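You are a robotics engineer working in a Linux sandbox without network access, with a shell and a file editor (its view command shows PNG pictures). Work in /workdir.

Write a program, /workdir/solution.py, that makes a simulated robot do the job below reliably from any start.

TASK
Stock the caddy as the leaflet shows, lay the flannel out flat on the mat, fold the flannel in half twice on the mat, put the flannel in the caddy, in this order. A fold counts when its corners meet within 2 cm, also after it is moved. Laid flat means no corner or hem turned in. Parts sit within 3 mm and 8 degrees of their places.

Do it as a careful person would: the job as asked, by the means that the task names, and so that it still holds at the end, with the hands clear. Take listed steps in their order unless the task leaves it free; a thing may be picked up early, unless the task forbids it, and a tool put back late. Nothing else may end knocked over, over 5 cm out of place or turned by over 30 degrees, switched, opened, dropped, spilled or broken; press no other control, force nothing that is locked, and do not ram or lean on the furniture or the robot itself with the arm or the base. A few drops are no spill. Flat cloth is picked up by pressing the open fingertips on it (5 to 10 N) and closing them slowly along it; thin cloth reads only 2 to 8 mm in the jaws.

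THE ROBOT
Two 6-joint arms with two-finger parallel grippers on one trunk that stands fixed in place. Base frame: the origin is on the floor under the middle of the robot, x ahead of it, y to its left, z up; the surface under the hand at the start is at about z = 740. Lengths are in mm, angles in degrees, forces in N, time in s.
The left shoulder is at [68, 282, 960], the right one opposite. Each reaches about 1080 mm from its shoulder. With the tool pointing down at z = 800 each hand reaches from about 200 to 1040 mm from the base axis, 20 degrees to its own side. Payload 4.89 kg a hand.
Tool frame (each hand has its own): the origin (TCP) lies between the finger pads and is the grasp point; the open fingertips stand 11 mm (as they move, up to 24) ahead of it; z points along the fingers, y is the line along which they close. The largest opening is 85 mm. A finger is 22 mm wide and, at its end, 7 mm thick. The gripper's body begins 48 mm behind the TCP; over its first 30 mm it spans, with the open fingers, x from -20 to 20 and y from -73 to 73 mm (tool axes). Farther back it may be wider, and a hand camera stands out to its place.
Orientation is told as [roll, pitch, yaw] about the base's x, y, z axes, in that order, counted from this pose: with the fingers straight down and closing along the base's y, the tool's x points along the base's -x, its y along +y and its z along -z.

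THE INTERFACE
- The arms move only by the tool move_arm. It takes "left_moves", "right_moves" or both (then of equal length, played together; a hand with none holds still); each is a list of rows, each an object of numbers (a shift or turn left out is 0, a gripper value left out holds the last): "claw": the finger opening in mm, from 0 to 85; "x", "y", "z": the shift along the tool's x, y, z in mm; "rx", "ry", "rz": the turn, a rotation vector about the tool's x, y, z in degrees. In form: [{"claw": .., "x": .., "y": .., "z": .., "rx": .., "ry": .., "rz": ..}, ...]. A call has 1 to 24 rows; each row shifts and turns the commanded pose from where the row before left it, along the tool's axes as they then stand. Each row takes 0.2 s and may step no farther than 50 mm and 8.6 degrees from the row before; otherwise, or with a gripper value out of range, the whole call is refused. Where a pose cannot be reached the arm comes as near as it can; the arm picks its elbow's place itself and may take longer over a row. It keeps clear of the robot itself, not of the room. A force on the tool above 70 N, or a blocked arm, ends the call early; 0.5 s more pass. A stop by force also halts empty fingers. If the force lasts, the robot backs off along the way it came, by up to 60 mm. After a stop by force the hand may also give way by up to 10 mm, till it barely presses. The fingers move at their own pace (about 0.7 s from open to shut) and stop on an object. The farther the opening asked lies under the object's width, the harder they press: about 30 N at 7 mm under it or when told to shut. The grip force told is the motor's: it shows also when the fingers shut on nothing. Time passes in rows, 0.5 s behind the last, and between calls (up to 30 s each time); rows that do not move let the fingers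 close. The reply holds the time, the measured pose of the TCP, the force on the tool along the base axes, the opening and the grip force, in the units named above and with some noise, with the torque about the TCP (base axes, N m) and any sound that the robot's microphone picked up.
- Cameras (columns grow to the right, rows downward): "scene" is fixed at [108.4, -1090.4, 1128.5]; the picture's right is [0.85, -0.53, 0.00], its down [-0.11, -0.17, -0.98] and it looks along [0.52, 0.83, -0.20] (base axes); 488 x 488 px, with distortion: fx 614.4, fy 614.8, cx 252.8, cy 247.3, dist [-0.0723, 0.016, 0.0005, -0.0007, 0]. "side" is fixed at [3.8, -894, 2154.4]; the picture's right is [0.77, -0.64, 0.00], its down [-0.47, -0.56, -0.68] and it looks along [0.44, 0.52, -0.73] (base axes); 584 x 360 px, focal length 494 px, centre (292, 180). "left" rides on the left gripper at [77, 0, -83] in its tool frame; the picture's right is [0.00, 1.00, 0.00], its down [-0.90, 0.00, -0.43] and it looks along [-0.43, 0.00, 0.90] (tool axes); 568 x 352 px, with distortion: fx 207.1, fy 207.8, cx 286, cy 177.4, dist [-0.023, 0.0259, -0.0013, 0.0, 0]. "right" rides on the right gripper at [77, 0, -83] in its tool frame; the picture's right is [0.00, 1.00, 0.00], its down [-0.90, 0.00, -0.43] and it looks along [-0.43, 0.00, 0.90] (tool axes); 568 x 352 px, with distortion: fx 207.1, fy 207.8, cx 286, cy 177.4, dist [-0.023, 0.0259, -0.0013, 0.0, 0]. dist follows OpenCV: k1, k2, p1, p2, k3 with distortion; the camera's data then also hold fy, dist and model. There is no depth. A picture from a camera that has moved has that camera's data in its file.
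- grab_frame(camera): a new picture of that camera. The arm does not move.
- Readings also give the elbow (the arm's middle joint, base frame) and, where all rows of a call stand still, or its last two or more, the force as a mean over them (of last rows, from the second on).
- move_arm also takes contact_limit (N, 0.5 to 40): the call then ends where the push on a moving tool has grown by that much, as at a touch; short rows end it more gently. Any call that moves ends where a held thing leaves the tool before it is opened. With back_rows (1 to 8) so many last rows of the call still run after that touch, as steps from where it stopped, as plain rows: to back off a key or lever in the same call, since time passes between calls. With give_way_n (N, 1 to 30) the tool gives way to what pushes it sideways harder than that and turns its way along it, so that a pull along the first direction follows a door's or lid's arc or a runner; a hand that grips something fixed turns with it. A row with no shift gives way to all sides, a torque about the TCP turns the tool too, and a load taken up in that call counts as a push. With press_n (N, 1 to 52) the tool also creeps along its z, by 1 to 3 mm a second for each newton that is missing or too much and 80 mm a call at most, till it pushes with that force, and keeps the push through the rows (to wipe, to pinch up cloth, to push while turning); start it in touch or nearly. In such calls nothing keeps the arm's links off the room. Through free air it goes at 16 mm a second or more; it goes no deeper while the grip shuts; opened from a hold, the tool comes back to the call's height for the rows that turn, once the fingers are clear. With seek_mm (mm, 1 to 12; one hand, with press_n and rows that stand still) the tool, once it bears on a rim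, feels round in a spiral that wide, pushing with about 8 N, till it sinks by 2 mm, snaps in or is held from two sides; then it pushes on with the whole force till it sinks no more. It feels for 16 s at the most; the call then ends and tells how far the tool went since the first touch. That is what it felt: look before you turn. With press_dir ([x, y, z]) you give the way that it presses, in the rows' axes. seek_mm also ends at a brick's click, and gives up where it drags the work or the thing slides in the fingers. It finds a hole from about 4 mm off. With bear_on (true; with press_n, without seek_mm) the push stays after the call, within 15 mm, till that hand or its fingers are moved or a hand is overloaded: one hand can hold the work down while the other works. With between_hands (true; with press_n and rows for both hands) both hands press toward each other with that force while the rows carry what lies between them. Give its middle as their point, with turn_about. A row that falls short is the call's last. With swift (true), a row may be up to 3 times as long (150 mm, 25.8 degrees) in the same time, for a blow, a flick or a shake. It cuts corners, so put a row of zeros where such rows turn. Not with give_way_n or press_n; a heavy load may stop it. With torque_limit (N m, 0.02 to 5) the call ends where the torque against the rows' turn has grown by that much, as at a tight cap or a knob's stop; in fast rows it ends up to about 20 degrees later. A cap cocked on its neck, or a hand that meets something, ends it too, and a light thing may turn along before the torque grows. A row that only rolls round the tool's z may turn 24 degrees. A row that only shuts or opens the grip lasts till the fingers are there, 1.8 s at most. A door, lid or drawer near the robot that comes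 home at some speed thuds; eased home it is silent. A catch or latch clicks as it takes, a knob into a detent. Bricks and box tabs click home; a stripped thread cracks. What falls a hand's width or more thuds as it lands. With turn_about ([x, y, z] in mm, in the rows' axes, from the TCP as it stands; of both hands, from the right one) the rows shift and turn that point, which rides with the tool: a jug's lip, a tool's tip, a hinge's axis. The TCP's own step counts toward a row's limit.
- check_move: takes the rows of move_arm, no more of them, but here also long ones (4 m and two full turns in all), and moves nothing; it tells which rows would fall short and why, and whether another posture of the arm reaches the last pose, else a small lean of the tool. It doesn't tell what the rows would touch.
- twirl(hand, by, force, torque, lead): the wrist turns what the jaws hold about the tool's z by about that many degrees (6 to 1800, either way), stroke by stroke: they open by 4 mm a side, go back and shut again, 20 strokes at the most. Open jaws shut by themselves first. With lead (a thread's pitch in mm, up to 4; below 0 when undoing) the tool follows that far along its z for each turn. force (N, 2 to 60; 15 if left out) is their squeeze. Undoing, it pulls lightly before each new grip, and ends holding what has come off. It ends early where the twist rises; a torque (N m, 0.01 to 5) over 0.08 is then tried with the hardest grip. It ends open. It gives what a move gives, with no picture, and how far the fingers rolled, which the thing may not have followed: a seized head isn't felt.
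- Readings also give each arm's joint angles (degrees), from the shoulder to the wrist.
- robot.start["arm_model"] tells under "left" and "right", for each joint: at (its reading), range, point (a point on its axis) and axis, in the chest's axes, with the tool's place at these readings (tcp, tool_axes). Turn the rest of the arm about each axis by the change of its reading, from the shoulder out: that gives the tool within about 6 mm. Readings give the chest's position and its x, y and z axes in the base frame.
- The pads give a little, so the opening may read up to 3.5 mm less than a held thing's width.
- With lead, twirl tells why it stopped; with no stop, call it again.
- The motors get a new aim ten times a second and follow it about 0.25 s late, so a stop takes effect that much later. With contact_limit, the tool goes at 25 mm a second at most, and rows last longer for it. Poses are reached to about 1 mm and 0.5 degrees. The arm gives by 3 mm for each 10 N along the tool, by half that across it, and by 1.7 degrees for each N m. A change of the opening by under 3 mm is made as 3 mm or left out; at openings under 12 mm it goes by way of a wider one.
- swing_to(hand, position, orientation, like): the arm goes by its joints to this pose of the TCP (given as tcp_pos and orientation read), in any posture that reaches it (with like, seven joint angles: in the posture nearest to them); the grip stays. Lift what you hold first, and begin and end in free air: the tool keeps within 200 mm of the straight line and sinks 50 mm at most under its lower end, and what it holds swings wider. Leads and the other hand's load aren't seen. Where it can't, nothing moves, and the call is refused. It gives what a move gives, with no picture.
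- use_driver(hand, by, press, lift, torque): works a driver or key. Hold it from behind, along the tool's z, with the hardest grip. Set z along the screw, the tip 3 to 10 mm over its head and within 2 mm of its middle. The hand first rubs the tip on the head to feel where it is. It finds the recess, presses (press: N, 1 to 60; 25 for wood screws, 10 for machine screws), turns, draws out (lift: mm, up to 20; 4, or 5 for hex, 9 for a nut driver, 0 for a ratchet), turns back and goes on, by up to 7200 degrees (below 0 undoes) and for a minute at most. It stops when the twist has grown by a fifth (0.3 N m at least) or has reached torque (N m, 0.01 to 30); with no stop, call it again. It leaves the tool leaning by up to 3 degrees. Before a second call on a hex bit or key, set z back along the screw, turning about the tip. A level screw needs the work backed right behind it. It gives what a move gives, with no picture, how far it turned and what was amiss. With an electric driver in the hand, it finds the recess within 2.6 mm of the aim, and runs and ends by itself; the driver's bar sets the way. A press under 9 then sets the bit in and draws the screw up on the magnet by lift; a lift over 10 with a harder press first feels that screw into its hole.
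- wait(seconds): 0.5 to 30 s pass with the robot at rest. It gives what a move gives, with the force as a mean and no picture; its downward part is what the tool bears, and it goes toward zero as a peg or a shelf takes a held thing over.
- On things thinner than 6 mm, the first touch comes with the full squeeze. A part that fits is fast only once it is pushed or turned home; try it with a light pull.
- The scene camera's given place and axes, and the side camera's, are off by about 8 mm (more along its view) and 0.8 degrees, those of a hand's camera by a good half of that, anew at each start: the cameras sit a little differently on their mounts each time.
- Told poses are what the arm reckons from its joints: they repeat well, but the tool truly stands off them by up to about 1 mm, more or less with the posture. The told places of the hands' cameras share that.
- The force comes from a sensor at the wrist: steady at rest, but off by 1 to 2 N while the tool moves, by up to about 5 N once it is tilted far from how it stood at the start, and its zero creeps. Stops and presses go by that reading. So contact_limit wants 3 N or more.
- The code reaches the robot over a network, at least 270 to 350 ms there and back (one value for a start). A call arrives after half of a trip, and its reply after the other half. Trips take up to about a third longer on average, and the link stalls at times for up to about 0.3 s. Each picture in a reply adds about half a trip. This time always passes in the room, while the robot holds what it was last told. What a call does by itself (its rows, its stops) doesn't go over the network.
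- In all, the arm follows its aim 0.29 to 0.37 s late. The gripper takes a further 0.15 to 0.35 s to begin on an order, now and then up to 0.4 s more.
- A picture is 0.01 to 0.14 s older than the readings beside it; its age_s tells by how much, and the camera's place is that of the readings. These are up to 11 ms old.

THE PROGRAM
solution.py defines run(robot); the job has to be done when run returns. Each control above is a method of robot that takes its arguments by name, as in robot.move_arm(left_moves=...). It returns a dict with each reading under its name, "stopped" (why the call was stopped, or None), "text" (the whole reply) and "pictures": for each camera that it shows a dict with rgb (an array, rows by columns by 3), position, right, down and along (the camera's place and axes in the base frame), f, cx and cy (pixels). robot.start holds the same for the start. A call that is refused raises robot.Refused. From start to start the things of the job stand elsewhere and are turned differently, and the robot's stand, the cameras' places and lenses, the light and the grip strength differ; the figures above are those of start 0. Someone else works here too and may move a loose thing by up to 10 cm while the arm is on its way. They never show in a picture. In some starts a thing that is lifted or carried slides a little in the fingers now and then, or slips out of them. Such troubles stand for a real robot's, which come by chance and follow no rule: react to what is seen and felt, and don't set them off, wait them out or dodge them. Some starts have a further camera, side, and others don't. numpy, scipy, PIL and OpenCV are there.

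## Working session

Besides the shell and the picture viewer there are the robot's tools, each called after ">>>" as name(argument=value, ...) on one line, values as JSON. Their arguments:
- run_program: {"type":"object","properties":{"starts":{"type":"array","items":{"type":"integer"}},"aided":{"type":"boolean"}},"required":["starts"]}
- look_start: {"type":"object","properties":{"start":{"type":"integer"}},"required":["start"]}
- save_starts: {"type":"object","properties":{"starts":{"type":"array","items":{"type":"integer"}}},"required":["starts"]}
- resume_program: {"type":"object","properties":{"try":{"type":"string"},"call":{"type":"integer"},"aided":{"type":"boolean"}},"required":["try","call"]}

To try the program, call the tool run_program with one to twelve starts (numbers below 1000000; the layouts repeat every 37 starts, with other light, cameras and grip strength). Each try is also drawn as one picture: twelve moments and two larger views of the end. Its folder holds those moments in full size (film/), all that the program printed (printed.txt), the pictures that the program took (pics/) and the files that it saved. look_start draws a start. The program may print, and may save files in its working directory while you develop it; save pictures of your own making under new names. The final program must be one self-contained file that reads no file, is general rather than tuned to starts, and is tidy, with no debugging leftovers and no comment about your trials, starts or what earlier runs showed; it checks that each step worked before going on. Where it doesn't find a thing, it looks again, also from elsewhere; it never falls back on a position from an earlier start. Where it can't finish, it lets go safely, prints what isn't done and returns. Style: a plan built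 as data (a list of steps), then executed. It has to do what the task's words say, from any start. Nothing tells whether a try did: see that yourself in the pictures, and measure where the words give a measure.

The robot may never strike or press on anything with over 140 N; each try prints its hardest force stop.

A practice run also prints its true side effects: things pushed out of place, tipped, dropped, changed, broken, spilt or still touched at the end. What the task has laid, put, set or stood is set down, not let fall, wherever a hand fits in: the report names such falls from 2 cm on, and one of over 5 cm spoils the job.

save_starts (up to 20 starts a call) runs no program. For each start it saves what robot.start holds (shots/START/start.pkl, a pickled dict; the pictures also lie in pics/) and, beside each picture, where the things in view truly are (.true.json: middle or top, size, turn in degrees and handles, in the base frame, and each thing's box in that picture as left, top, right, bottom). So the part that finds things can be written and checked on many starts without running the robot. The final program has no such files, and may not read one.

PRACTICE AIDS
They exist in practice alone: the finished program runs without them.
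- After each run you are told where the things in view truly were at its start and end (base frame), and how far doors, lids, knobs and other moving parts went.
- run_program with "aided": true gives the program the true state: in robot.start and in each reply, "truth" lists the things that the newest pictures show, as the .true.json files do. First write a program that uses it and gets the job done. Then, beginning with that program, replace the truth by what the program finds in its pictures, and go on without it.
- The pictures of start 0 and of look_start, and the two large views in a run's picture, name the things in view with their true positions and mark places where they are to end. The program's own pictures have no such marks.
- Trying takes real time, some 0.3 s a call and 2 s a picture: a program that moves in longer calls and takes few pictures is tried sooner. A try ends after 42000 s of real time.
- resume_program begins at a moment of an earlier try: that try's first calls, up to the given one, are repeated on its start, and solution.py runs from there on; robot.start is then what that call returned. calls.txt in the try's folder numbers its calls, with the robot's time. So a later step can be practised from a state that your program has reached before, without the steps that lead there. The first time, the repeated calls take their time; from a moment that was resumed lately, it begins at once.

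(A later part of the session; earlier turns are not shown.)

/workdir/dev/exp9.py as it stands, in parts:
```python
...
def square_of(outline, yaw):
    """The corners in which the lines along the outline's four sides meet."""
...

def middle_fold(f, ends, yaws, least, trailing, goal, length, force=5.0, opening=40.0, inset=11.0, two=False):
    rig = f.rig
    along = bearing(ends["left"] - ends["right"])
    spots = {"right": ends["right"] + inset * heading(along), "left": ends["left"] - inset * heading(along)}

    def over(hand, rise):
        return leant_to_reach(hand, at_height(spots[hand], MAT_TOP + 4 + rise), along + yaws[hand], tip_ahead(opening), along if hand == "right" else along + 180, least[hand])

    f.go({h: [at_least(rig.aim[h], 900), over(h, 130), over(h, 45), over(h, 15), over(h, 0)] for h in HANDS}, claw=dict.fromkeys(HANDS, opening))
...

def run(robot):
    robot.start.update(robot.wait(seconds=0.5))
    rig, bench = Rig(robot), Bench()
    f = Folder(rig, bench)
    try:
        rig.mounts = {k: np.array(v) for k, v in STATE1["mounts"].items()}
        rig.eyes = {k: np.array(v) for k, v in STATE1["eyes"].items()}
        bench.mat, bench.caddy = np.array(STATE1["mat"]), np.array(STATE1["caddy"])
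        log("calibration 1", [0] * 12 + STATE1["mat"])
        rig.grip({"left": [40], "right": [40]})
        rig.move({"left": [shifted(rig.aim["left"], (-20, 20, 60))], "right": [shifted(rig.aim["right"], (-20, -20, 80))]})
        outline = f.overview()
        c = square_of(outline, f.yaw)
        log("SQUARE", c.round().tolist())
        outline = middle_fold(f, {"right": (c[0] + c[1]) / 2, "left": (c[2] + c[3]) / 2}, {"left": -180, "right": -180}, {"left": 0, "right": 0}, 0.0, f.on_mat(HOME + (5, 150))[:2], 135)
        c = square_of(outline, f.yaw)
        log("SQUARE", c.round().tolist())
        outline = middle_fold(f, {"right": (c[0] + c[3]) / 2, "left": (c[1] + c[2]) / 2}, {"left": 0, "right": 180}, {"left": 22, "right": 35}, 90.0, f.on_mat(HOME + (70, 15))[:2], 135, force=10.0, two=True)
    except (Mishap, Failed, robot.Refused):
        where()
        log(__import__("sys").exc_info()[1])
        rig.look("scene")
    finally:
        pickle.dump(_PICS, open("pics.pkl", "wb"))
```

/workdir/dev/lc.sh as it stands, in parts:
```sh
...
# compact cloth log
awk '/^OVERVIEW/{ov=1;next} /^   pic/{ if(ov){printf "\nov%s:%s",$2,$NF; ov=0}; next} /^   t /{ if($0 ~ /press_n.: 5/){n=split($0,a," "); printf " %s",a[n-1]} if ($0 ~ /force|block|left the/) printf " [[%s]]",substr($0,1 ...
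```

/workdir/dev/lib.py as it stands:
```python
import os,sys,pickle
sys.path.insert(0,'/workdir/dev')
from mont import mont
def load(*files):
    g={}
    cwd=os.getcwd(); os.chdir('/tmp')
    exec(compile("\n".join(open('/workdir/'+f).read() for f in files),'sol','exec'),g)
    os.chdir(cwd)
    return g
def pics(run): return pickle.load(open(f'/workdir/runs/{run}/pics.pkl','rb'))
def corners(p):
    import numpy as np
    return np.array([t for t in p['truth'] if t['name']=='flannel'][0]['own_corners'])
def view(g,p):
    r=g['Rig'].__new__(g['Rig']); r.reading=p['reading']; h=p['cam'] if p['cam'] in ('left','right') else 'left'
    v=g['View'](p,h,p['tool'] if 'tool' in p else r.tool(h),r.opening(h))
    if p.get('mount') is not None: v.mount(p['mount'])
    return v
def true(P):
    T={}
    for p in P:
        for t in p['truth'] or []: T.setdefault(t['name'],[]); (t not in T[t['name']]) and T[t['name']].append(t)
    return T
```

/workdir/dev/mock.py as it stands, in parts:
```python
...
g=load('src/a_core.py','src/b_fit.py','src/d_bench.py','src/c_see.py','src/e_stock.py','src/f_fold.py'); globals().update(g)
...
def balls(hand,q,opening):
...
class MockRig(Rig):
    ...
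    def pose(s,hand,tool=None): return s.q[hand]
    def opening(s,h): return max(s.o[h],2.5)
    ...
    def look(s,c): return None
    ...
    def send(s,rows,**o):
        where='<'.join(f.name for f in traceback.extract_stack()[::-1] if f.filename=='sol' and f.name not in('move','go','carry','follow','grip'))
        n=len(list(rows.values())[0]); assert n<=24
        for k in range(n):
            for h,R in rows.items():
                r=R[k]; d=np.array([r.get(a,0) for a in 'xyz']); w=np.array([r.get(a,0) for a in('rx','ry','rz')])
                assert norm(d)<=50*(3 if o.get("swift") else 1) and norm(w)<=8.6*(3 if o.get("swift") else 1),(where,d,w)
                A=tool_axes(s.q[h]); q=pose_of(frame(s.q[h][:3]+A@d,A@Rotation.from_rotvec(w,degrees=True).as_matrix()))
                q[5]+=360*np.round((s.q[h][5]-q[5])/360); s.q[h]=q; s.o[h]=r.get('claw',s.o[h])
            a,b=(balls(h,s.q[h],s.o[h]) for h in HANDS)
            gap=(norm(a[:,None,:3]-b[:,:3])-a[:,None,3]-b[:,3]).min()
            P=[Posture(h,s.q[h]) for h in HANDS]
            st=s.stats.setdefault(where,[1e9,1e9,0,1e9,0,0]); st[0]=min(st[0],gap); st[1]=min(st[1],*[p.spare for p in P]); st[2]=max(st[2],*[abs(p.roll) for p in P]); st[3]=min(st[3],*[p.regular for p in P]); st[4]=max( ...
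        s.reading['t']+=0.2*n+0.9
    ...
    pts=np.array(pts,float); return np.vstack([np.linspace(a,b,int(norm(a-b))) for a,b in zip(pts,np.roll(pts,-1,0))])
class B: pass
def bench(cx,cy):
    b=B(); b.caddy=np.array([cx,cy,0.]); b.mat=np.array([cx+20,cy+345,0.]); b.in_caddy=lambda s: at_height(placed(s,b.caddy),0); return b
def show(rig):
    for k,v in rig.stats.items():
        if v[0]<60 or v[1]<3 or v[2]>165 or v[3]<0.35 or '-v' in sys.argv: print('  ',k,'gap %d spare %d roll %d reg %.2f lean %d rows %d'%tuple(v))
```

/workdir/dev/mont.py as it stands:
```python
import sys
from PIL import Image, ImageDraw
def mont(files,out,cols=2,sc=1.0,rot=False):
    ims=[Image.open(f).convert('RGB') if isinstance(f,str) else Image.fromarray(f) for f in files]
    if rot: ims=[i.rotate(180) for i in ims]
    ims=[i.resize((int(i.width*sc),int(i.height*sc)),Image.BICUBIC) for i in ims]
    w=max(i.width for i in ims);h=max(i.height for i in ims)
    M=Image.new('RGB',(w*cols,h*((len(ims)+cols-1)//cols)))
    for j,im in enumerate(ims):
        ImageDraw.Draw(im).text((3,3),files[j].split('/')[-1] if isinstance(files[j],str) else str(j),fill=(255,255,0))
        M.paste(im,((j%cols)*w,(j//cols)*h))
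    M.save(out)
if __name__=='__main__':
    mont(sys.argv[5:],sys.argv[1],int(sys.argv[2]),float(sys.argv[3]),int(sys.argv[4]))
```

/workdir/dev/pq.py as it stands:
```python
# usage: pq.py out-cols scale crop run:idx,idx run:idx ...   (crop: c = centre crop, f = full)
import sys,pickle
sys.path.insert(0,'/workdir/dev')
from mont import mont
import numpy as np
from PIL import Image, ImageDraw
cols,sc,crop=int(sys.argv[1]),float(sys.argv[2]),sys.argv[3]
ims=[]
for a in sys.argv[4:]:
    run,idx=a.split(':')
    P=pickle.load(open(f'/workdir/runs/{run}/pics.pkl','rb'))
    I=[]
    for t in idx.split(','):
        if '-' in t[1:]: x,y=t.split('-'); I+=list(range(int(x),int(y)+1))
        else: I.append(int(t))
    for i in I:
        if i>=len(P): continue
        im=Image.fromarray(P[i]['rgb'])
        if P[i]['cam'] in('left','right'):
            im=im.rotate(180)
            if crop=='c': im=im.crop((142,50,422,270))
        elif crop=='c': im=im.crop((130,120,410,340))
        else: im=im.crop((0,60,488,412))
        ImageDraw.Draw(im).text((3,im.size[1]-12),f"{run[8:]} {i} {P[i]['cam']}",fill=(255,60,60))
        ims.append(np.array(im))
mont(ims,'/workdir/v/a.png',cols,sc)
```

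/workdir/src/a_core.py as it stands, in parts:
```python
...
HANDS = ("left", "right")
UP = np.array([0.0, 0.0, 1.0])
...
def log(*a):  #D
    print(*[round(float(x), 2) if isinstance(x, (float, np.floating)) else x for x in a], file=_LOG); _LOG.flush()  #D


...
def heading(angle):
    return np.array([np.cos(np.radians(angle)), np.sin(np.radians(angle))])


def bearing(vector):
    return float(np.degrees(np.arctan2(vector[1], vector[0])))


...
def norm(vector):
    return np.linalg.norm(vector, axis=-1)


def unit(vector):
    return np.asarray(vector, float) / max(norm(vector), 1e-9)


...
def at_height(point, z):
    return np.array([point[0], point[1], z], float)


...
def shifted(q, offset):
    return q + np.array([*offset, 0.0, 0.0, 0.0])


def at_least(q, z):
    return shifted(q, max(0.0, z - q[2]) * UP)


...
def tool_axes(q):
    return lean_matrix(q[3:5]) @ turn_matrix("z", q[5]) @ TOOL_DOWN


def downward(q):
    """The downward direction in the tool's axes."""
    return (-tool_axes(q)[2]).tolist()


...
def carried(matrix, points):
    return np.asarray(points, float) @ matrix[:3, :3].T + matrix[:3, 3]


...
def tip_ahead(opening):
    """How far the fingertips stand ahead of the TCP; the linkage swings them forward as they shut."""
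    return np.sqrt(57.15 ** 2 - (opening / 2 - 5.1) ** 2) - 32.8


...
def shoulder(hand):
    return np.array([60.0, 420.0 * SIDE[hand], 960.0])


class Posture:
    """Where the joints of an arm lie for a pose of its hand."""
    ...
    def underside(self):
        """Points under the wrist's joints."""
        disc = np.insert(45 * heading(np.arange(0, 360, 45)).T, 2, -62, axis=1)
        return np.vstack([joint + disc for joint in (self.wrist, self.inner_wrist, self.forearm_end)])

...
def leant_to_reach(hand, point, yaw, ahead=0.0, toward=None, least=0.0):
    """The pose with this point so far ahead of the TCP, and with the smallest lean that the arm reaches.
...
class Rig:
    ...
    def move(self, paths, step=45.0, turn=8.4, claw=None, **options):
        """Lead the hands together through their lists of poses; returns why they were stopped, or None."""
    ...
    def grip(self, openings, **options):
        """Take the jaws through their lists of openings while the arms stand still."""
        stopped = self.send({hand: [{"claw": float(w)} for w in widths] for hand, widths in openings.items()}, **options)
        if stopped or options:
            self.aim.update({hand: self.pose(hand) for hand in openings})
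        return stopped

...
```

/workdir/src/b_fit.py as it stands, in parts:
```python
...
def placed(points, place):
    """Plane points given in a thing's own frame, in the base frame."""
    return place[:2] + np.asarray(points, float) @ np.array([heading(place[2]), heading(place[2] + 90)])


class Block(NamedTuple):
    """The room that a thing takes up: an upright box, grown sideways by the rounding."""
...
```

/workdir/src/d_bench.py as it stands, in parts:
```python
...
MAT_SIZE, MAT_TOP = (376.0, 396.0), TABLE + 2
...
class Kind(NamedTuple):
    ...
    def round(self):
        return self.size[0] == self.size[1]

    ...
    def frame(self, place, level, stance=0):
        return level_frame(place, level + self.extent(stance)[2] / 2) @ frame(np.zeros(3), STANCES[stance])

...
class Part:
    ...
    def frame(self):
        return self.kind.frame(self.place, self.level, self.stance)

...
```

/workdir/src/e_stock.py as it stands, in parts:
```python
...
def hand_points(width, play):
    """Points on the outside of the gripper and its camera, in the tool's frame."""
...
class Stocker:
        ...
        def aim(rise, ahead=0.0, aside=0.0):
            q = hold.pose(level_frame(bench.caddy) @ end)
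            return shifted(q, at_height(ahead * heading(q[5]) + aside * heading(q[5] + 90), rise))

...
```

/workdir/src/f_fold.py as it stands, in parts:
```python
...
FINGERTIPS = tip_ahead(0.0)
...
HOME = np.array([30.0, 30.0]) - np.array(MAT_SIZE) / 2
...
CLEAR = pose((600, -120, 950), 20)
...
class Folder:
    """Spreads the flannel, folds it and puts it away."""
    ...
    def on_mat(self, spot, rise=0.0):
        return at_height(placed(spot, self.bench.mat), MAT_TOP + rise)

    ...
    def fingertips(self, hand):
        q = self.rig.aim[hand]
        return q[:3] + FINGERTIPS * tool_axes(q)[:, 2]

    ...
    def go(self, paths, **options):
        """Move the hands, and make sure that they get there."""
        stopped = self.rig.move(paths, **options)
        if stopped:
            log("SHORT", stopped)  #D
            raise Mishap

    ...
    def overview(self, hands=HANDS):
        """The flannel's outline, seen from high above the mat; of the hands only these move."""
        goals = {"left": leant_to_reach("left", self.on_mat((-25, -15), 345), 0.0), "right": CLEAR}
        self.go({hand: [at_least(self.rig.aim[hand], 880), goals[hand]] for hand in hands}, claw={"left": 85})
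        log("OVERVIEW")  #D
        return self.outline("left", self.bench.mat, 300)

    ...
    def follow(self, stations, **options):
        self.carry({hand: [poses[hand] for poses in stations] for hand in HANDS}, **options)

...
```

```bash
cd /workdir; cut -c1-250 runs/024_start1/log.txt | tail -32; python dev/pq.py 4 0.66 f 024_start1:0-11
```

```text
   pic 0 left [[631, 133, 741], [649, 428, 768], [936, 442, 752], [943, 132, 746]] 768.0 0.98
SQUARE [[641.0, 129.0], [946.0, 129.0], [937.0, 445.0], [628.0, 439.0]]
   t 123.2 w 10 n 19   L [783.1 430.1 768.    0.2   0.2 -88. ] F[ 0.   0.4 -0.5] o40.0 g0.0 R [794.4 135.1 767.7   0.1   3.9 -88.3] F[0.5 0.3 0.5] o40.0 g0.1
   t 131.5 w 58 n 7 {'press_n': 5.0, 'press_dir': [-0.0, -0.0, 1.0]}  L [782.2 430.  767.5   0.2   0.1 -88.1] F[-1.2  0.8  3.8] o4.0 g3.0
   t 133.3 w 15 n 1   L [781.9 429.9 767.9   0.1   0.1 -88.1] F[ 0.   0.8 -0.1] o2.5 g30.0
PINCHED left 2.5
   t 137.1 w 37 n 7 {'press_n': 5.0, 'press_dir': [-0.0697564737441253, -3.50247513969534e-18, 0.9975640502598243]}  R [794.2 135.  768.   -0.1   4.  -88.4] F[-1.6 -0.9  5.5] o2.5 g29.8
   t 138.3 w 12 n 1   R [793.9 134.8 768.3  -0.2   4.  -88.4] F[-0.2  0.1  0.9] o2.5 g29.9
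PINCHED right 2.5
   pic 1 left [[649, 125, 743], [662, 432, 767], [922, 447, 752], [938, 136, 746]] 767.0 0.91
   pic 2 right [[649, 125, 743], [662, 432, 767], [922, 447, 752], [938, 136, 746]] 767.0 0.91
   t 141.7 w 24 n 7   L [783.4 430.  916.   -0.1  -0.  -88.1] F[-0.3  0.6 -1.2] o2.5 g29.8 R [792.1 134.5 916.    3.    6.  -88.3] F[ 0.2  0.  -0.1] o2.5 g29.9
   pic 3 scene [[790, 132, 746], [761, 432, 766], [801, 438, 750], [808, 131, 749]] 904.0 0.08
   pic 4 left [[784, 132, 746], [759, 433, 767], [796, 438, 749], [804, 131, 749]] 904.0 0.09
   t 147.0 w 48 n 16   L [659.5 433.3 770.1  35.2  -0.1 -88. ] F[ 1.   1.5 -1.4] o2.5 g29.7 R [669.8 138.1 769.7  34.8   3.9 -88. ] F[ 1.6 -0.6 -0.8] o2.5 g29.3
   pic 5 scene [[830, 137, 743], [795, 445, 743], [815, 447, 759], [829, 137, 746]] 761.0 0.49
   pic 6 left [[830, 137, 743], [795, 445, 743], [815, 447, 759], [829, 137, 746]] 761.0 0.49
   pic 7 right [[830, 137, 743], [795, 445, 743], [815, 447, 759], [829, 137, 746]] 761.0 0.49
   t 150.4 w 19 n 1   L [659.5 433.3 769.9  35.2  -0.  -87.9] F[ 0.9  1.8 -1.4] o16.4 g0.1 R [669.9 137.8 769.8  34.7   3.9 -88. ] F[ 1.3 -0.8 -0.7] o16.4 g0.0
   t 153.0 w 14 n 8   L [629.6 433.1 839.8  35.2  -0.  -87.9] F[ 0.6  1.7 -2. ] o16.4 g0.1 R [639.2 138.2 839.8  34.7   3.9 -88. ] F[ 1.4 -1.5 -1.4] o16.4 g0.0
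   t 158.3 w 8 n 17   L [ 806.1  287.9 1087.1    0.2    0.2    0. ] F[ 0.1  0.8 -1.1] o84.9 g0.0 R [ 598.4 -118.8  948.4    0.3    0.1   19.8] F[0.1 0.5 0.3] o16.4 g0.0
OVERVIEW
   pic 8 left [[830, 137, 743], [795, 445, 743], [815, 447, 759], [829, 137, 746]] 761.0 0.49
SQUARE [[677.0, 132.0], [829.0, 135.0], [818.0, 453.0], [663.0, 444.0]]
   t 163.6 w 8 n 15   L [814.3 290.8 976.  -12.8  -0.5   1.3] F[-0.4  0.5 -0.2] o40.3 g0.0 R [637.8 120.2 916.7  20.6   0.6 114.5] F[ 0.9 -0.8 -0.1] o40.3 g0.1
   t 166.6 w 4 n 14   L [819.4 293.  906.4 -21.2  -0.7   2.2] F[-0.3 -0.1  0.2] o40.3 g0.0 R [666.6 290.2 893.9  35.1   1.3 182.2] F[ 1.8 -1.7 -0.7] o40.3 g0.0
   ASTRAY left [ -1.9  -0.7 139.7   0.8   0.1   0. ] ['left hand out of reach, approached as far as the arm can: row 10 (row 10: the arm would meet the other arm; short by 8.0 mm and 1.0 degrees)']
   ASTRAY right [ -1.3   2.2 129.6   0.1   0.    0.1] ['left hand out of reach, approached as far as the arm can: row 10 (row 10: the arm would meet the other arm; short by 8.0 mm and 1.0 degrees)']
SHORT fell short
MISHAP run:1661 < middle_fold:1610 < go:1272

   pic 9 scene [[830, 137, 743], [795, 445, 743], [815, 447, 759], [829, 137, 746]] 761.0 0.49
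```

View /workdir/v/a.png

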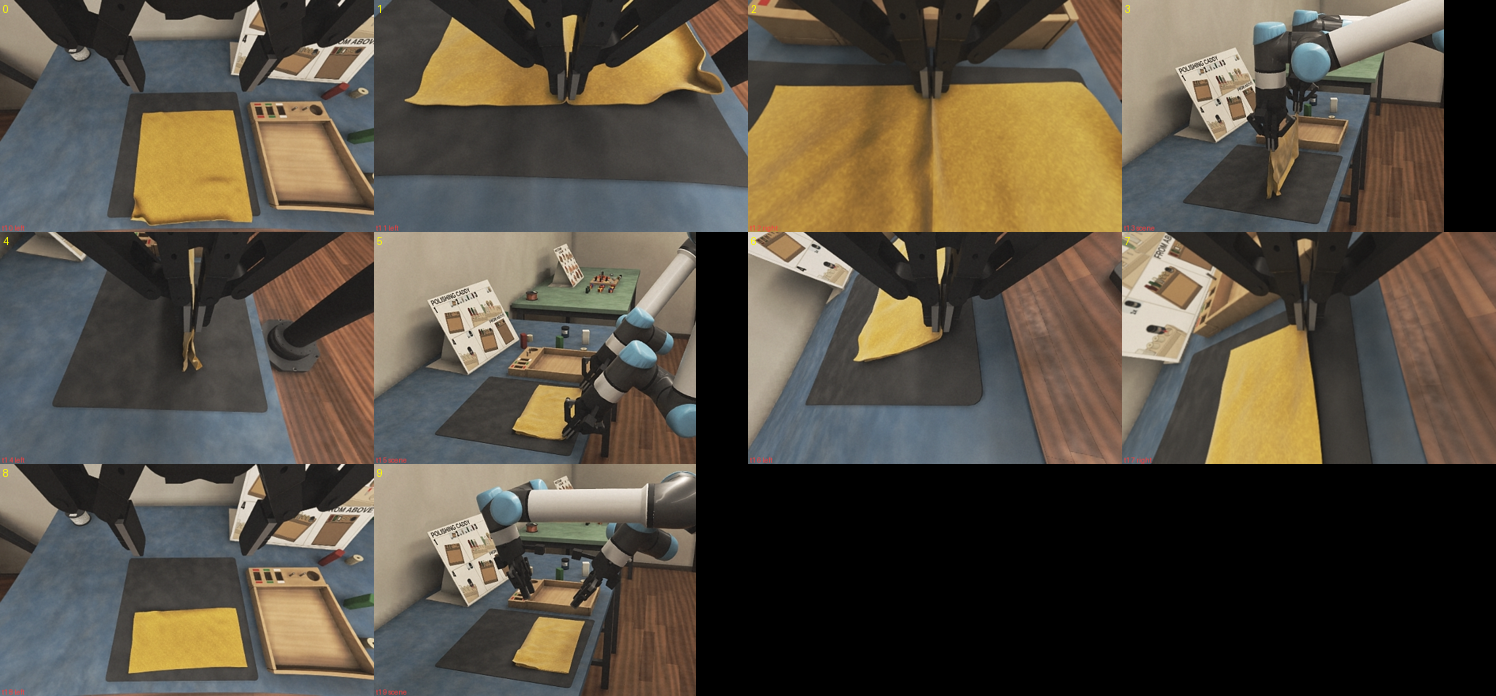

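```bash
cd /workdir/dev; cat > t35.py <<'E'
from mock import *
def gap(Q,o=10):
    a,b=(balls(h,Q[h],o) for h in HANDS)
    return (norm(a[:,None,:3]-b[:,:3])-a[:,None,3]-b[:,3]).min()
def reaching(hand,point,yaw,lean):
    for extra in range(0,70,2):
        q=pose(point,yaw,np.array(lean)+extra*unit((point-shoulder(hand))[:2]))
        q[:3]-=FINGERTIPS*tool_axes(q)[:,2]
        if Posture(hand,q).spare>=10: break
    return q
for c in [(813,60),(813,10),(763,60),(813,-40),(763,-40),(763,-140),(813,-90)]:
    NR=np.array([c[0]+20-188,c[1]+345-198.])
    P=lambda x,y,z=4: np.array([NR[0]+x,NR[1]+y,742+z])
    print(c,'pinch lean',[int(norm(leant_to_reach('right',P(x,y),90,24,90)[3:5])) for x,y in((160,21),(165,31),(170,41),(155,16))],end=' ')
    for phi in (0,10):
      for rl,ll in (((25,35),(0,0)),((35,30),(0,0)),((40,20),(10,0))):
        out=[]
        for y,z in ((190,145),(140,110),(75,55),(15,8)):
            R=P(25,y,z); L=R+280*np.r_[heading(phi),0]
            Q={'right':reaching('right',R,phi,rl),'left':reaching('left',L,phi,ll)}
            out.append(int(gap(Q)))
        print(out,end='')
      print(' |',end='')
    print()
E
python t35.py
```

```text
(813, 60) pinch lean [28, 32, 38, 24] [32, 63, 103, 131][-9, 27, 72, 101][19, 46, 83, 110] |[51, 85, 129, 163][12, 52, 101, 136][28, 59, 101, 135] |
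(813, 10) pinch lean [16, 20, 24, 12] [52, 81, 115, 153][12, 44, 83, 123][27, 54, 90, 116] |[74, 107, 147, 176][37, 73, 117, 149][42, 74, 115, 146] |
(763, 60) pinch lean [12, 16, 20, 10] [64, 97, 139, 170][35, 69, 114, 150][42, 65, 102, 136] |[78, 114, 160, 183][46, 82, 131, 171][45, 72, 114, 151] |
(813, -40) pinch lean [4, 8, 12, 2] [82, 108, 152, 169][44, 73, 120, 155][37, 64, 98, 121] |[95, 125, 161, 179][60, 93, 132, 171][58, 89, 128, 156] |
(763, -40) pinch lean [0, 0, 0, 0] [100, 130, 166, 182][71, 103, 142, 168][64, 92, 131, 160] |[121, 154, 183, 183][91, 126, 170, 185][76, 108, 151, 162] |
(763, -140) pinch lean [0, 0, 0, 0] [134, 158, 182, 174][104, 130, 159, 175][94, 120, 151, 161] |[162, 183, 183, 183][133, 163, 185, 185][116, 147, 162, 162] |
(813, -90) pinch lean [0, 0, 2, 0] [110, 134, 169, 160][73, 100, 142, 162][50, 76, 107, 126] |[126, 153, 179, 171][91, 121, 156, 172][75, 104, 140, 162] |
```

```bash
cd /workdir; python3 - <<'E'
s=open('dev/exp9.py').read()
a=s.index('def middle_fold'); b=s.index('def run(robot)')
new='''def reaching(hand, point, yaw, lean=(0.0, 0.0)):
    """The pose with the shut fingertips at this point; it leans so, and farther outward where the arm needs that."""
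    for extra in range(0, 70, 2):
        q = pose(point, yaw, lean + extra * unit((point - shoulder(hand))[:2]))
        q = shifted(q, -FINGERTIPS * tool_axes(q)[:, 2])
        if Posture(hand, q).spare >= 10:
            break
    return q


def middle_fold(f, ends, yaws, least, line, goal, trailing, leans, force=5.0, opening=40.0, inset=11.0, two=False):
    rig = f.rig
    along = bearing(ends["left"] - ends["right"])
    spots = {"right": ends["right"] + inset * heading(along), "left": ends["left"] - (6 if two else inset) * heading(along)}

    def over(hand, rise):
        return leant_to_reach(hand, at_height(spots[hand], MAT_TOP + 4 + rise), along + yaws[hand], tip_ahead(opening), along if hand == "right" else along + 180, least[hand])

    f.go({h: [at_least(rig.aim[h], 900), over(h, 130), over(h, 45), over(h, 15), over(h, 0)] for h in HANDS}, claw=dict.fromkeys(HANDS, opening))
    for h in HANDS:
        rig.grip({h: opening * np.array([1, 1, 1, 0.6, 0.3, 0, 0])}, press_n=force, press_dir=downward(rig.aim[h]))
        rig.move({h: [shifted(rig.aim[h], 3 * UP)]})
        log("PINCHED", h, rig.opening(h))
        rig.look(h)
    span = f.span()
    start = {h: rig.aim[h].copy() for h in HANDS}
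    origin = f.fingertips("right")[:2]

    def poses(point, rise, turned, leant):
        angle = along + turned * (line - along)
        return {h: reaching(h, at_height(point + (h == "left") * span * heading(angle), MAT_TOP + rise), start[h][5] + angle - along,
                            (1 - leant) * start[h][3:5] + leant * np.array(leans[h])) for h in HANDS}

    f.follow([poses(origin, 80, 0, 0), poses(origin, 160, 0, 0)], step=25)
    rig.look("scene"); rig.look("left")
    u = heading(line + trailing)
    f.follow([poses((origin + goal + 170 * u) / 2, 160, 0.5, 0.5), poses(goal + 170 * u, 150, 1, 1)], step=25)
    f.follow([poses(goal + 125 * u, 110, 1, 1), poses(goal + 60 * u, 55, 1, 1), poses(goal, 8, 1, 1)], step=20)
    rig.look("scene")
    for h in HANDS: rig.look(h)
    rig.grip(dict.fromkeys(HANDS, [16]))
    rig.move({h: [shifted(rig.aim[h], (*(-22 * u), 7)), shifted(rig.aim[h], (*(-22 * u), 70))] for h in HANDS}, step=15)
    return f.overview()


'''
s=s[:a]+new+s[b:]
a=s.index('        outline = middle_fold(f, {"right": (c[0] + c[1])'); b=s.index('    except (Mishap')
s=s[:a]+'''        outline = middle_fold(f, {"right": (c[0] + c[1]) / 2, "left": (c[2] + c[3]) / 2}, {"left": 0, "right": 0}, {"left": 0, "right": 0}, 6.0, f.on_mat(HOME + (5, -6))[:2], 90, {"left": (0, 15), "right": (20, 35)})
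        c = square_of(outline, f.yaw)
        log("SQUARE", c.round().tolist())
        outline = middle_fold(f, {"right": (c[0] + c[1]) / 2, "left": (c[2] + c[3]) / 2}, {"left": -180, "right": -180}, {"left": 0, "right": 30}, 90.0, f.on_mat(HOME + (10, 10))[:2], -90, {"left": (30, 0), "right": (25, 25)}, force=10.0, two=True)
'''+s[b:]
open('dev/exp9.py','w').write(s)
E
cat > dev/t34.py <<'E'
from mock import *
exec(open('/workdir/dev/exp9.py').read(),g)
for cxy in [(813,-40),(813,60),(763,-140)]:
    print(cxy); rig=MockRig(); b=bench(*cxy); f=Folder(rig,b); f.overview=lambda: None
    rig.q['left']=leant_to_reach("left", f.on_mat((-25, -15), 345), 0.0); rig.q['right']=CLEAR.copy(); rig.aim=dict(rig.q)
    P=lambda x,y: f.on_mat(HOME+(x,y))[:2]
    g['middle_fold'](f,{"right":P(135,-10),"left":P(135,290)},{"left": 0, "right": 0}, {"left": 0, "right": 0}, 6.0, P(5,-6),90, {"left": (0, 15), "right": (20, 35)})
    print(rig.stats); rig.stats={}
    rig.q['left']=leant_to_reach("left", f.on_mat((-25, -15), 345), 0.0); rig.q['right']=CLEAR.copy(); rig.aim=dict(rig.q)
    g['middle_fold'](f,{"right":P(143,-5),"left":P(128,145)},{"left": -180, "right": -180}, {"left": 0, "right": 30}, 90.0, P(10,10),-90,{"left": (30, 0), "right": (25, 25)},two=True)
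    print(rig.stats)
E
(cd dev; python t34.py 2>&1 | sed 's/np.float64//g; s/\.[0-9]*//g')
```

```text
(813, -40)
{'': [(74), (0), (80), (0), (40), 75]}
{'': [(33), (27), (123), (0), (35), 70]}
(813, 60)
{'': [(44), (-4), (72), (0), (40), 76]}
{'': [(32), (10), (129), (0), (47), 72]}
(763, -140)
{'': [(117), (-5), (87), (0), (40), 74]}
{'': [(33), (93), (118), (0), (35), 70]}
```

```bash
cd /workdir; dev/build.sh src/a_core.py src/b_fit.py src/d_bench.py src/c_see.py src/e_stock.py src/f_fold.py dev/exp9.py
```

```text
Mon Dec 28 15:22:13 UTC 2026
```

>>> resume_program(try="007_start1", call=51, aided=true)

```text
start 1: the program ran to its end; ended at 157 s after 24 calls; force stops 0; side effects: none; picture: runs/025_start1/film.png
truly, at the start (base frame, mm): red compound stick middle [997.0, -211.0, 771.0], turned 40.0 degrees; green compound stick middle [843.0, -218.0, 771.0], turned 55.0 degrees; white compound stick middle [751.0, -326.0, 771.0], turned 105.0 degrees; felt drum middle [999.0, -302.0, 754.0], turned 20.0 degrees; felt drum middle [736.0, -191.0, 754.0], turned 3.0 degrees; polish pot middle [859.0, -400.0, 764.0], turned 156.0 degrees; flannel middle [847.0, 331.0, 765.0], its own corners [[851.0, 435.0, 763.0], [825.0, 343.0, 743.0], [818.0, 210.0, 743.0], [904.0, 341.0, 743.0]], 18% lying open; mat top [833.0, 305.0, 742.0], turned -90.0 degrees; caddy top [781.0, -40.0, 746.0], turned -90.0 degrees
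truly, at the end (base frame, mm): red compound stick middle [997.0, -211.0, 771.0], turned 40.0 degrees; green compound stick middle [843.0, -218.0, 771.0], turned 55.0 degrees; white compound stick middle [751.0, -326.0, 771.0], turned 105.0 degrees; felt drum middle [999.0, -302.0, 754.0], turned 20.0 degrees; felt drum middle [736.0, -191.0, 754.0], turned 3.0 degrees; polish pot middle [859.0, -400.0, 764.0], turned 156.0 degrees; flannel middle [821.0, 215.0, 744.0], its own corners [[660.0, 275.0, 744.0], [969.0, 283.0, 763.0], [969.0, 301.0, 743.0], [657.0, 272.0, 743.0]], 51% lying open; mat top [833.0, 305.0, 742.0], turned -90.0 degrees; caddy top [792.0, -56.0, 746.0], turned -86.0 degrees; polishing caddy middle [824.0, -54.0, 764.0], turned -86.0 degrees; caddy leaflet middle [1171.0, -107.0, 873.0], turned -98.0 degrees
```

```bash
cd /workdir; grep -v '^   t ' runs/025_start1/log.txt | cut -c1-150; python dev/pq.py 4 0.66 f 025_start1:3,5,8-16
```

```text
calibration 1 [0, 0, 0, 0, 0, 0, 0, 0, 0, 0, 0, 0, 831.4643269681391, 303.7782325728117, -0.13887292517053487]
OVERVIEW
   pic 0 left [[631, 133, 741], [650, 429, 767], [937, 441, 752], [944, 132, 746]] 767.0 0.98
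SQUARE [[644.0, 128.0], [944.0, 130.0], [938.0, 445.0], [627.0, 440.0]]
PINCHED left 2.5
   pic 1 left [[631, 133, 741], [663, 437, 765], [922, 447, 752], [944, 137, 746]] 765.0 0.94
PINCHED right 2.5
   pic 2 right [[650, 126, 743], [663, 434, 765], [923, 447, 752], [939, 136, 746]] 765.0 0.91
   pic 3 scene [[794, 133, 757], [758, 432, 777], [802, 438, 759], [803, 131, 759]] 914.0 0.09
   pic 4 left [[791, 133, 757], [759, 433, 777], [802, 438, 759], [807, 131, 759]] 914.0 0.09
   pic 5 scene [[660, 275, 744], [970, 283, 764], [969, 301, 743], [657, 272, 743]] 767.0 0.49
   pic 6 left [[660, 275, 744], [970, 283, 764], [969, 301, 743], [657, 272, 743]] 767.0 0.49
   pic 7 right [[660, 275, 744], [970, 283, 764], [969, 301, 743], [657, 272, 743]] 767.0 0.49
   ASTRAY left [-1.5  0.1 -6.6  0.1 -0.  -0. ] ['left hand out of reach, approached as far as the arm can: row 7 (row 7: joint 3 at its end (1 is at t
   ASTRAY left [ 159.6 -152.1 -217.4   12.6   11.4    6.2] ['left hand out of reach, approached as far as the arm can: row 1 (row 1: joint 3 at its en
   ASTRAY right [ 72.8 216.3 -71.4  19.9  34.8 -14.2] ['left hand out of reach, approached as far as the arm can: row 1 (row 1: joint 3 at its end (1 
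SHORT fell short
MISHAP run:1661 < middle_fold:1644 < overview:1287 < go:1272

   pic 8 scene [[660, 275, 744], [969, 283, 763], [969, 301, 743], [657, 272, 743]] 763.0 0.51
```

View /workdir/v/a.png

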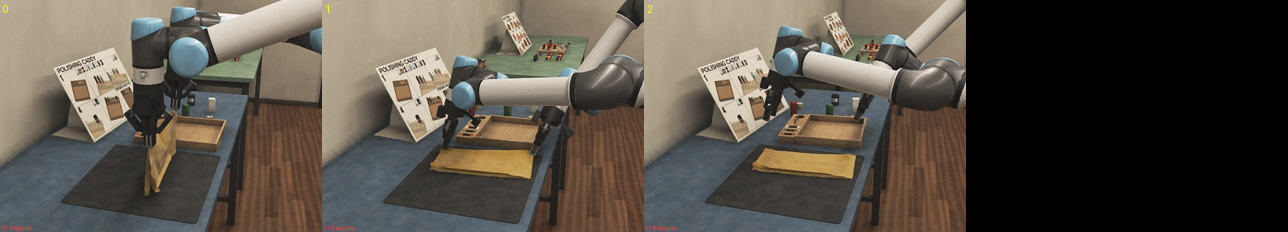

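```bash
cd /workdir; grep '^   t ' runs/025_start1/log.txt | tail -8 | cut -c1-230; python3 - <<'E'
import pickle
P=pickle.load(open('runs/025_start1/pics.pkl','rb'))
for i,p in enumerate(P): print(i,[(t['name'],t.get('top') or t.get('centre')) for t in p['truth'] if t['name']=='caddy'])
E
grep -n "def hand_points\|def finger\|def body\|def clear\|^def \|^class \|    def " src/e_stock.py | head -50; sed -n '/^def hand_/,/^class/p' src/e_stock.py | head -40
```

```text
   t 135.3 w 49 n 7 {'press_n': 5.0, 'press_dir': [0.0697564737441253, 9.749068066928762e-18, 0.9975640502598243]}  R [794.2 135.4 767.7   0.1   3.8  91.9] F[-0.8 -0.5  4.8] o2.5 g29.7
   t 136.6 w 13 n 1   R [794.2 135.4 767.9  -0.    3.8  91.9] F[ 0.1 -0.1  0.8] o2.5 g30.6
   t 139.7 w 28 n 8   L [783.4 431.2 926.4  -0.2   0.1  92. ] F[ 0.4  0.7 -1. ] o2.5 g29.8 R [792.9 134.5 926.1   3.    5.9  91.8] F[ 0.   0.2 -0.4] o2.5 g29.9
   t 144.4 w 48 n 14   L [952.  324.6 916.6   4.1  14.3   6.3] F[ 0.   0.8 -0.3] o2.5 g29.7 R [653.5 286.7 911.   20.2  35.2   5.9] F[ 0.7 -1.3 -0.2] o2.5 g29.3
   t 148.1 w 42 n 13   L [967.4 156.6 775.   12.   11.7   6.2] F[-0.3  0.9 -0.5] o2.5 g29.8 R [670.3 118.1 770.4  20.2  34.9   5.9] F[-1.  -0.1  4.7] o1.9 g29.8
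   t 151.8 w 20 n 1   L [967.3 157.1 774.9  11.9  11.6   6.2] F[-0.1  1.2 -0.6] o16.4 g0.1 R [669.9 118.3 771.   20.3  34.7   5.9] F[-0.6 -1.5  2.9] o16.1 g0.1
   t 154.2 w 14 n 7   L [967.8 134.9 838.5  12.   11.6   6.1] F[ 0.   0.9 -1.3] o16.4 g0.0 R [672.9  96.2 838.4  20.3  34.8   5.9] F[ 0.7 -1.7 -0.3] o16.4 g0.1
   t 156.1 w 3 n 8   L [966.  136.7 869.6  12.6  11.4   6.2] F[-0.1  0.6 -0.8] o85.2 g0.0 R [672.8  96.3 878.6  19.9  34.8   5.8] F[ 0.7 -1.5 -0.1] o16.4 g0.1
0 [('caddy', [781.0, -40.0, 746.0])]
1 [('caddy', [781.0, -40.0, 746.0])]
2 [('caddy', [781.0, -40.0, 746.0])]
3 [('caddy', [781.0, -40.0, 746.0])]
4 [('caddy', [781.0, -40.0, 746.0])]
5 [('caddy', [782.0, -41.0, 746.0])]
6 [('caddy', [782.0, -41.0, 746.0])]
7 [('caddy', [782.0, -41.0, 746.0])]
8 [('caddy', [792.0, -56.0, 746.0])]
10:class Hold(NamedTuple):
16:    def pose(self, part_frame):
20:class Goal(NamedTuple):
27:    def place(self, bench):
32:def hand_points(width, play):
43:def clearance(points, blocks):
47:def grips(kind):
57:def symmetries(kind):
64:def pose_merit(hand, tool, width, play, blocks):
78:def plan_carry(bench, part, goal):
94:def plan_route(bench, part):
107:def cruise_height(bench, part, hold, start, end):
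128:class Stocker:
131:    def __init__(self, rig, bench):
134:    def tour(self, offset=(0.0, 0.0)):
143:    def survey(self):
163:    def make_room(self, hand):
169:    def look_round(self, spot):
179:    def find_caddy(self, views):
188:    def find_part(self, part):
198:    def holds(self, hold):
201:    def release(self, hand, opening):
205:    def pick(self, part, hold):
229:    def carry(self, part, hold, path, **options):
237:    def put_back(self, part, hold):
245:    def put(self, part, hold, goal, end):
249:        def aim(rise, ahead=0.0, aside=0.0):
253:        def sees_caddy(near=None):
258:        def short():
296:    def rests(self, part, views):
304:    def stock(self, index):
def hand_points(width, play):
    """Points on the outside of the gripper and its camera, in the tool's frame."""
    tip, inner = tip_ahead(width), (width + play) / 2
    profile = ((0, 7, 11), (6, 10, 7), (11, 13.5, 7), (20, 7, 11), (25, 13.5, 7), (38, 15, 14), (48, 22, 14))
    points = [(x, y, tip - back) for back, thick, half in profile for x in (-half, 0, half) for y in (inner, inner + thick)]
    points += [(x, y, z) for x in (-20, 0, 20) for y in np.linspace(0, 52 + inner / 2, 6) for z in (-48, -78)]
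    points += [(x, y, -110) for x, y in 45 * heading(np.arange(0, 181, 30)).T]
    points += [(84 + x, y, -90 + z) for x, z in 26 * heading(np.arange(0, 360, 45)).T for y in (0, 20)]
    return np.vstack([points, np.array(points) * [1, -1, 1]])


def clearance(points, blocks):
    return min([points[:, 2].min() - TABLE] + [np.maximum(block.gap(points), points[:, 2] - block.top).min() for block in blocks])


def grips(kind):
    """The ways to grip a part, apart from its symmetry: merit, the tool's frame in the part's, width."""
    for tilt, sign, side in itertools.product(TILTS, (1, -1), range(2 - kind.round)):
        for depth in ((19.0, 14.0, 9.0) if tilt < 90 else (kind.size[2] / 2,)) * (tilt > 0 or sign > 0):
            axes, width = turn_matrix("z", 90 * side) @ lean_matrix((sign * tilt, 0)) @ TOOL_DOWN, kind.size[1 - side]
            past_axis = 6.0 * (kind.round or tilt == 90) * at_height(axes[:2, 2], 0)
            tips = (kind.size[2] / 2 - depth) * UP + past_axis
            yield 0.6 * min(depth, 19), frame(tips - tip_ahead(width) * axes[:, 2], axes), width


def symmetries(kind):
    """The turns after which a part looks the same, but for the pot's label."""
    flips = (0,) if kind is POT else (0, 180)
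    spins = np.arange(0, 360, 10 if kind.round else 180)
    return [frame(np.zeros(3), turn_matrix("z", spin) @ turn_matrix("x", flip)) for flip in flips for spin in spins]


def pose_merit(hand, tool, width, play, blocks):
    """How good it is to have the tool there; minus infinity if it cannot be."""
    if abs(tool[2, 1]) > 0.05 or tool[2, 2] > -0.5:
        return -np.inf
    q = pose_of(tool)
    postures = [Posture(hand, shifted(q, rise * UP)) for rise in (0, 100)]
    if abs(q[5]) > 135 or postures[0].wrist[0] > 950 or not all(posture.fine(12) for posture in postures):
        return -np.inf
```

```bash
cd /workdir; python3 - <<'E'
s=open('dev/exp9.py').read()
s=s.replace("poses(goal + 60 * u, 55, 1, 1), poses(goal, 8, 1, 1)]","poses(goal + 60 * u, 55, 1, 0.7), poses(goal, 8, 1, 0.3)]")
s=s.replace("(1 - leant) * start[h][3:5] + leant * np.array(leans[h]))","(1 - turned) * start[h][3:5] + leant * np.array(leans[h]))")
s=s.replace("""    rig.move({h: [shifted(rig.aim[h], (*(-22 * u), 7)), shifted(rig.aim[h], (*(-22 * u), 70))] for h in HANDS}, step=15)
""","""    way = [poses(goal - 20 * u, rise, 1, 0.3) for rise in (7, 60, 140)]
    f.go({h: [w[h] for w in way] for h in HANDS}, step=20)
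""")
s=s.replace("HOME + (5, -6)","HOME + (5, 8)")
open('dev/exp9.py','w').write(s)
s=open('dev/mock.py').read()
s=s.replace("st=s.stats.setdefault(where,[1e9,1e9,0,1e9,0,0]);","st=s.stats.setdefault(where,[1e9,1e9,0,1e9,0,0,1e9,1e9]); pts=np.vstack([carried(frame(s.q[h][:3],tool_axes(s.q[h])),hand_points(s.o[h],0)) for h in HANDS]+[p.underside() for p in P]); st[6]=min(st[6],*[np.maximum(k.gap(pts),pts[:,2]-k.top).min() for k in BLOCKS]); st[7]=min(st[7],pts[:,2].min()-742);")
s=s.replace("b.in_caddy=lambda s: at_height(placed(s,b.caddy),0); return b","b.in_caddy=lambda s: at_height(placed(s,b.caddy),0)\n    BLOCKS[:]=[Block(np.array([cx+x,cy+y,0.]),np.array(sz,float),top,1.0) for x,y,sz,top in [(-32,113.5,(236,9),771),(-32,-113.5,(236,9),771),(-145.5,0,(9,236),771),(114,0,(72,236),771),(118,0,(36,210),812),(350,0,(60,320),1000)]]\n    return b")
s=s.replace("class B: pass","class B: pass\nBLOCKS=[]")
s=s.replace("if v[0]<60 or v[1]<3 or v[2]>165 or v[3]<0.35 or '-v' in sys.argv: print('  ',k,'gap %d spare %d roll %d reg %.2f lean %d rows %d'%tuple(v))","if v[0]<30 or v[1]<3 or v[2]>165 or v[3]<0.35 or v[6]<8 or v[7]<0 or '-v' in sys.argv: print('  ',k,'gap %d spare %d roll %d reg %.2f lean %d rows %d caddy %d low %d'%tuple(v))")
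open('dev/mock.py','w').write(s)
s=open('dev/t34.py').read().replace("print(rig.stats)","show(rig)").replace("P(5,-6)","P(5,8)")
open('dev/t34.py','w').write(s)
E
sed -n '/^class Block/,/^class [A-Z]/p' src/d_bench.py src/b_fit.py | head -22; cd dev; python t34.py -v
```

```text
class Block(NamedTuple):
    """The room that a thing takes up: an upright box, grown sideways by the rounding."""
    place: np.ndarray
    size: tuple
    top: float
    rounding: float = 0.0
    bottom: float = 0.0

    def local(self, points):
        return (points[..., :2] - self.place[:2]) @ np.array([heading(self.place[2]), heading(self.place[2] + 90)]).T

    def gap(self, points):
        """How far the points lie outside its footprint (negative inside)."""
        beyond = np.abs(self.local(points)) - np.array(self.size) / 2
        return norm(np.maximum(beyond, 0)) + np.minimum(beyond.max(axis=-1), 0) - self.rounding

    def hides(self, eye, points):
        half = np.array(self.size) / 2 + self.rounding
        start = np.concatenate([self.local(points), points[..., 2:]], axis=-1)
        ray = at_height(self.local(eye), eye[2]) - start + 1e-6
        low, high = (np.array([*-half, self.bottom]) - start) / ray, (np.array([*half, self.top - 0.5]) - start) / ray
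        return np.maximum(np.minimum(low, high).max(axis=-1), 0) < np.maximum(low, high).min(axis=-1)
(813, -40)
    gap 70 spare 10 roll 80 reg 0.96 lean 40 rows 77 caddy 15 low 0
    gap -4 spare 27 roll 123 reg 0.88 lean 35 rows 72 caddy 23 low -3
(813, 60)
    gap 40 spare 11 roll 72 reg 0.85 lean 40 rows 78 caddy 15 low -3
    gap -5 spare 10 roll 129 reg 0.72 lean 47 rows 74 caddy 9 low -5
(763, -140)
    gap 106 spare 11 roll 87 reg 0.95 lean 40 rows 76 caddy 15 low 2
    gap -4 spare 93 roll 118 reg 0.87 lean 35 rows 72 caddy 23 low -3
```

```bash
cd /workdir; sed -i 's/poses(goal + 60 \* u, 55, 1, 0.7), poses(goal, 8, 1, 0.3)/poses(goal + 60 * u, 55, 1, 1 if two else 0.7), poses(goal, 12 if two else 8, 1, 1 if two else 0.3)/; s/poses(goal - 20 \* u, rise, 1, 0.3) for rise in (7, 60, 140)/poses(goal - 20 * u, rise + 4 * two, 1, 1 if two else 0.3) for rise in (7, 60, 140)/; s/{"left": (30, 0), "right": (25, 25)}/{"left": (15, 0), "right": (15, 30)}/' dev/exp9.py; sed -i 's/{"left": (30, 0), "right": (25, 25)}/{"left": (15, 0), "right": (15, 30)}/' dev/t34.py; (cd dev; python t34.py -v); dev/build.sh src/a_core.py src/b_fit.py src/d_bench.py src/c_see.py src/e_stock.py src/f_fold.py dev/exp9.py
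```

```text
(813, -40)
    gap 70 spare 10 roll 80 reg 0.96 lean 40 rows 77 caddy 15 low 0
    gap 47 spare 27 roll 122 reg 0.88 lean 33 rows 70 caddy 23 low -3
(813, 60)
    gap 40 spare 11 roll 72 reg 0.85 lean 40 rows 78 caddy 15 low -3
    gap 46 spare 10 roll 128 reg 0.72 lean 47 rows 72 caddy 9 low -5
(763, -140)
    gap 106 spare 11 roll 87 reg 0.95 lean 40 rows 76 caddy 15 low 2
    gap 47 spare 93 roll 116 reg 0.87 lean 33 rows 70 caddy 23 low -3
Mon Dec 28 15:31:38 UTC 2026
```

>>> resume_program(try="007_start1", call=51, aided=true)

```text
start 1: the program ran to its end; ended at 209 s after 43 calls; force stops 0; side effects: none; picture: runs/026_start1/film.png
truly, at the start (base frame, mm): red compound stick middle [997.0, -211.0, 771.0], turned 40.0 degrees; green compound stick middle [843.0, -218.0, 771.0], turned 55.0 degrees; white compound stick middle [751.0, -326.0, 771.0], turned 105.0 degrees; felt drum middle [999.0, -302.0, 754.0], turned 20.0 degrees; felt drum middle [736.0, -191.0, 754.0], turned 3.0 degrees; polish pot middle [859.0, -400.0, 764.0], turned 156.0 degrees; flannel middle [847.0, 331.0, 765.0], its own corners [[851.0, 435.0, 763.0], [825.0, 343.0, 743.0], [818.0, 210.0, 743.0], [904.0, 341.0, 743.0]], 18% lying open; mat top [833.0, 305.0, 742.0], turned -90.0 degrees; caddy top [781.0, -40.0, 746.0], turned -90.0 degrees
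truly, at the end (base frame, mm): red compound stick middle [997.0, -211.0, 771.0], turned 40.0 degrees; green compound stick middle [843.0, -218.0, 771.0], turned 55.0 degrees; white compound stick middle [751.0, -326.0, 771.0], turned 105.0 degrees; felt drum middle [999.0, -302.0, 754.0], turned 20.0 degrees; felt drum middle [736.0, -191.0, 754.0], turned 3.0 degrees; polish pot middle [859.0, -400.0, 764.0], turned 156.0 degrees; flannel middle [761.0, 204.0, 753.0], its own corners [[822.0, 289.0, 743.0], [823.0, 283.0, 764.0], [860.0, 242.0, 743.0], [785.0, 245.0, 743.0]], 28% lying open; mat top [833.0, 305.0, 742.0], turned -90.0 degrees; caddy top [781.0, -40.0, 746.0], turned -90.0 degrees; polishing caddy middle [813.0, -40.0, 764.0], turned -90.0 degrees
```

```bash
cd /workdir; grep -v '^   t ' runs/026_start1/log.txt | cut -c1-150 | tail -16; python dev/pq.py 3 0.8 f 026_start1:8-16
```

```text
   pic 6 left [[661, 290, 744], [971, 299, 764], [972, 315, 743], [659, 287, 743]] 765.0 0.48
   pic 7 right [[661, 290, 744], [971, 299, 764], [972, 315, 743], [659, 287, 743]] 765.0 0.48
OVERVIEW
   pic 8 left [[661, 290, 744], [971, 299, 764], [972, 315, 743], [659, 287, 743]] 764.0 0.5
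SQUARE [[672.0, 135.0], [984.0, 165.0], [977.0, 311.0], [657.0, 292.0]]
PINCHED left 2.5
   pic 9 left [[678, 305, 743], [954, 306, 765], [971, 315, 743], [659, 287, 743]] 765.0 0.49
PINCHED right 4.0
   pic 10 right [[679, 295, 744], [954, 297, 765], [971, 309, 743], [659, 280, 743]] 765.0 0.48
   pic 11 scene [[795, 300, 757], [861, 289, 765], [876, 258, 743], [764, 251, 743]] 911.0 0.14
   pic 12 left [[793, 300, 757], [860, 289, 764], [876, 258, 743], [764, 251, 743]] 911.0 0.13
   pic 13 scene [[822, 289, 746], [822, 282, 767], [860, 242, 743], [785, 245, 743]] 773.0 0.27
   pic 14 left [[822, 289, 746], [822, 282, 767], [860, 242, 743], [785, 245, 743]] 773.0 0.27
   pic 15 right [[822, 289, 746], [822, 282, 767], [860, 242, 743], [785, 245, 743]] 773.0 0.27
OVERVIEW
   pic 16 left [[822, 289, 743], [823, 283, 764], [860, 242, 743], [785, 245, 743]] 774.0 0.28
```

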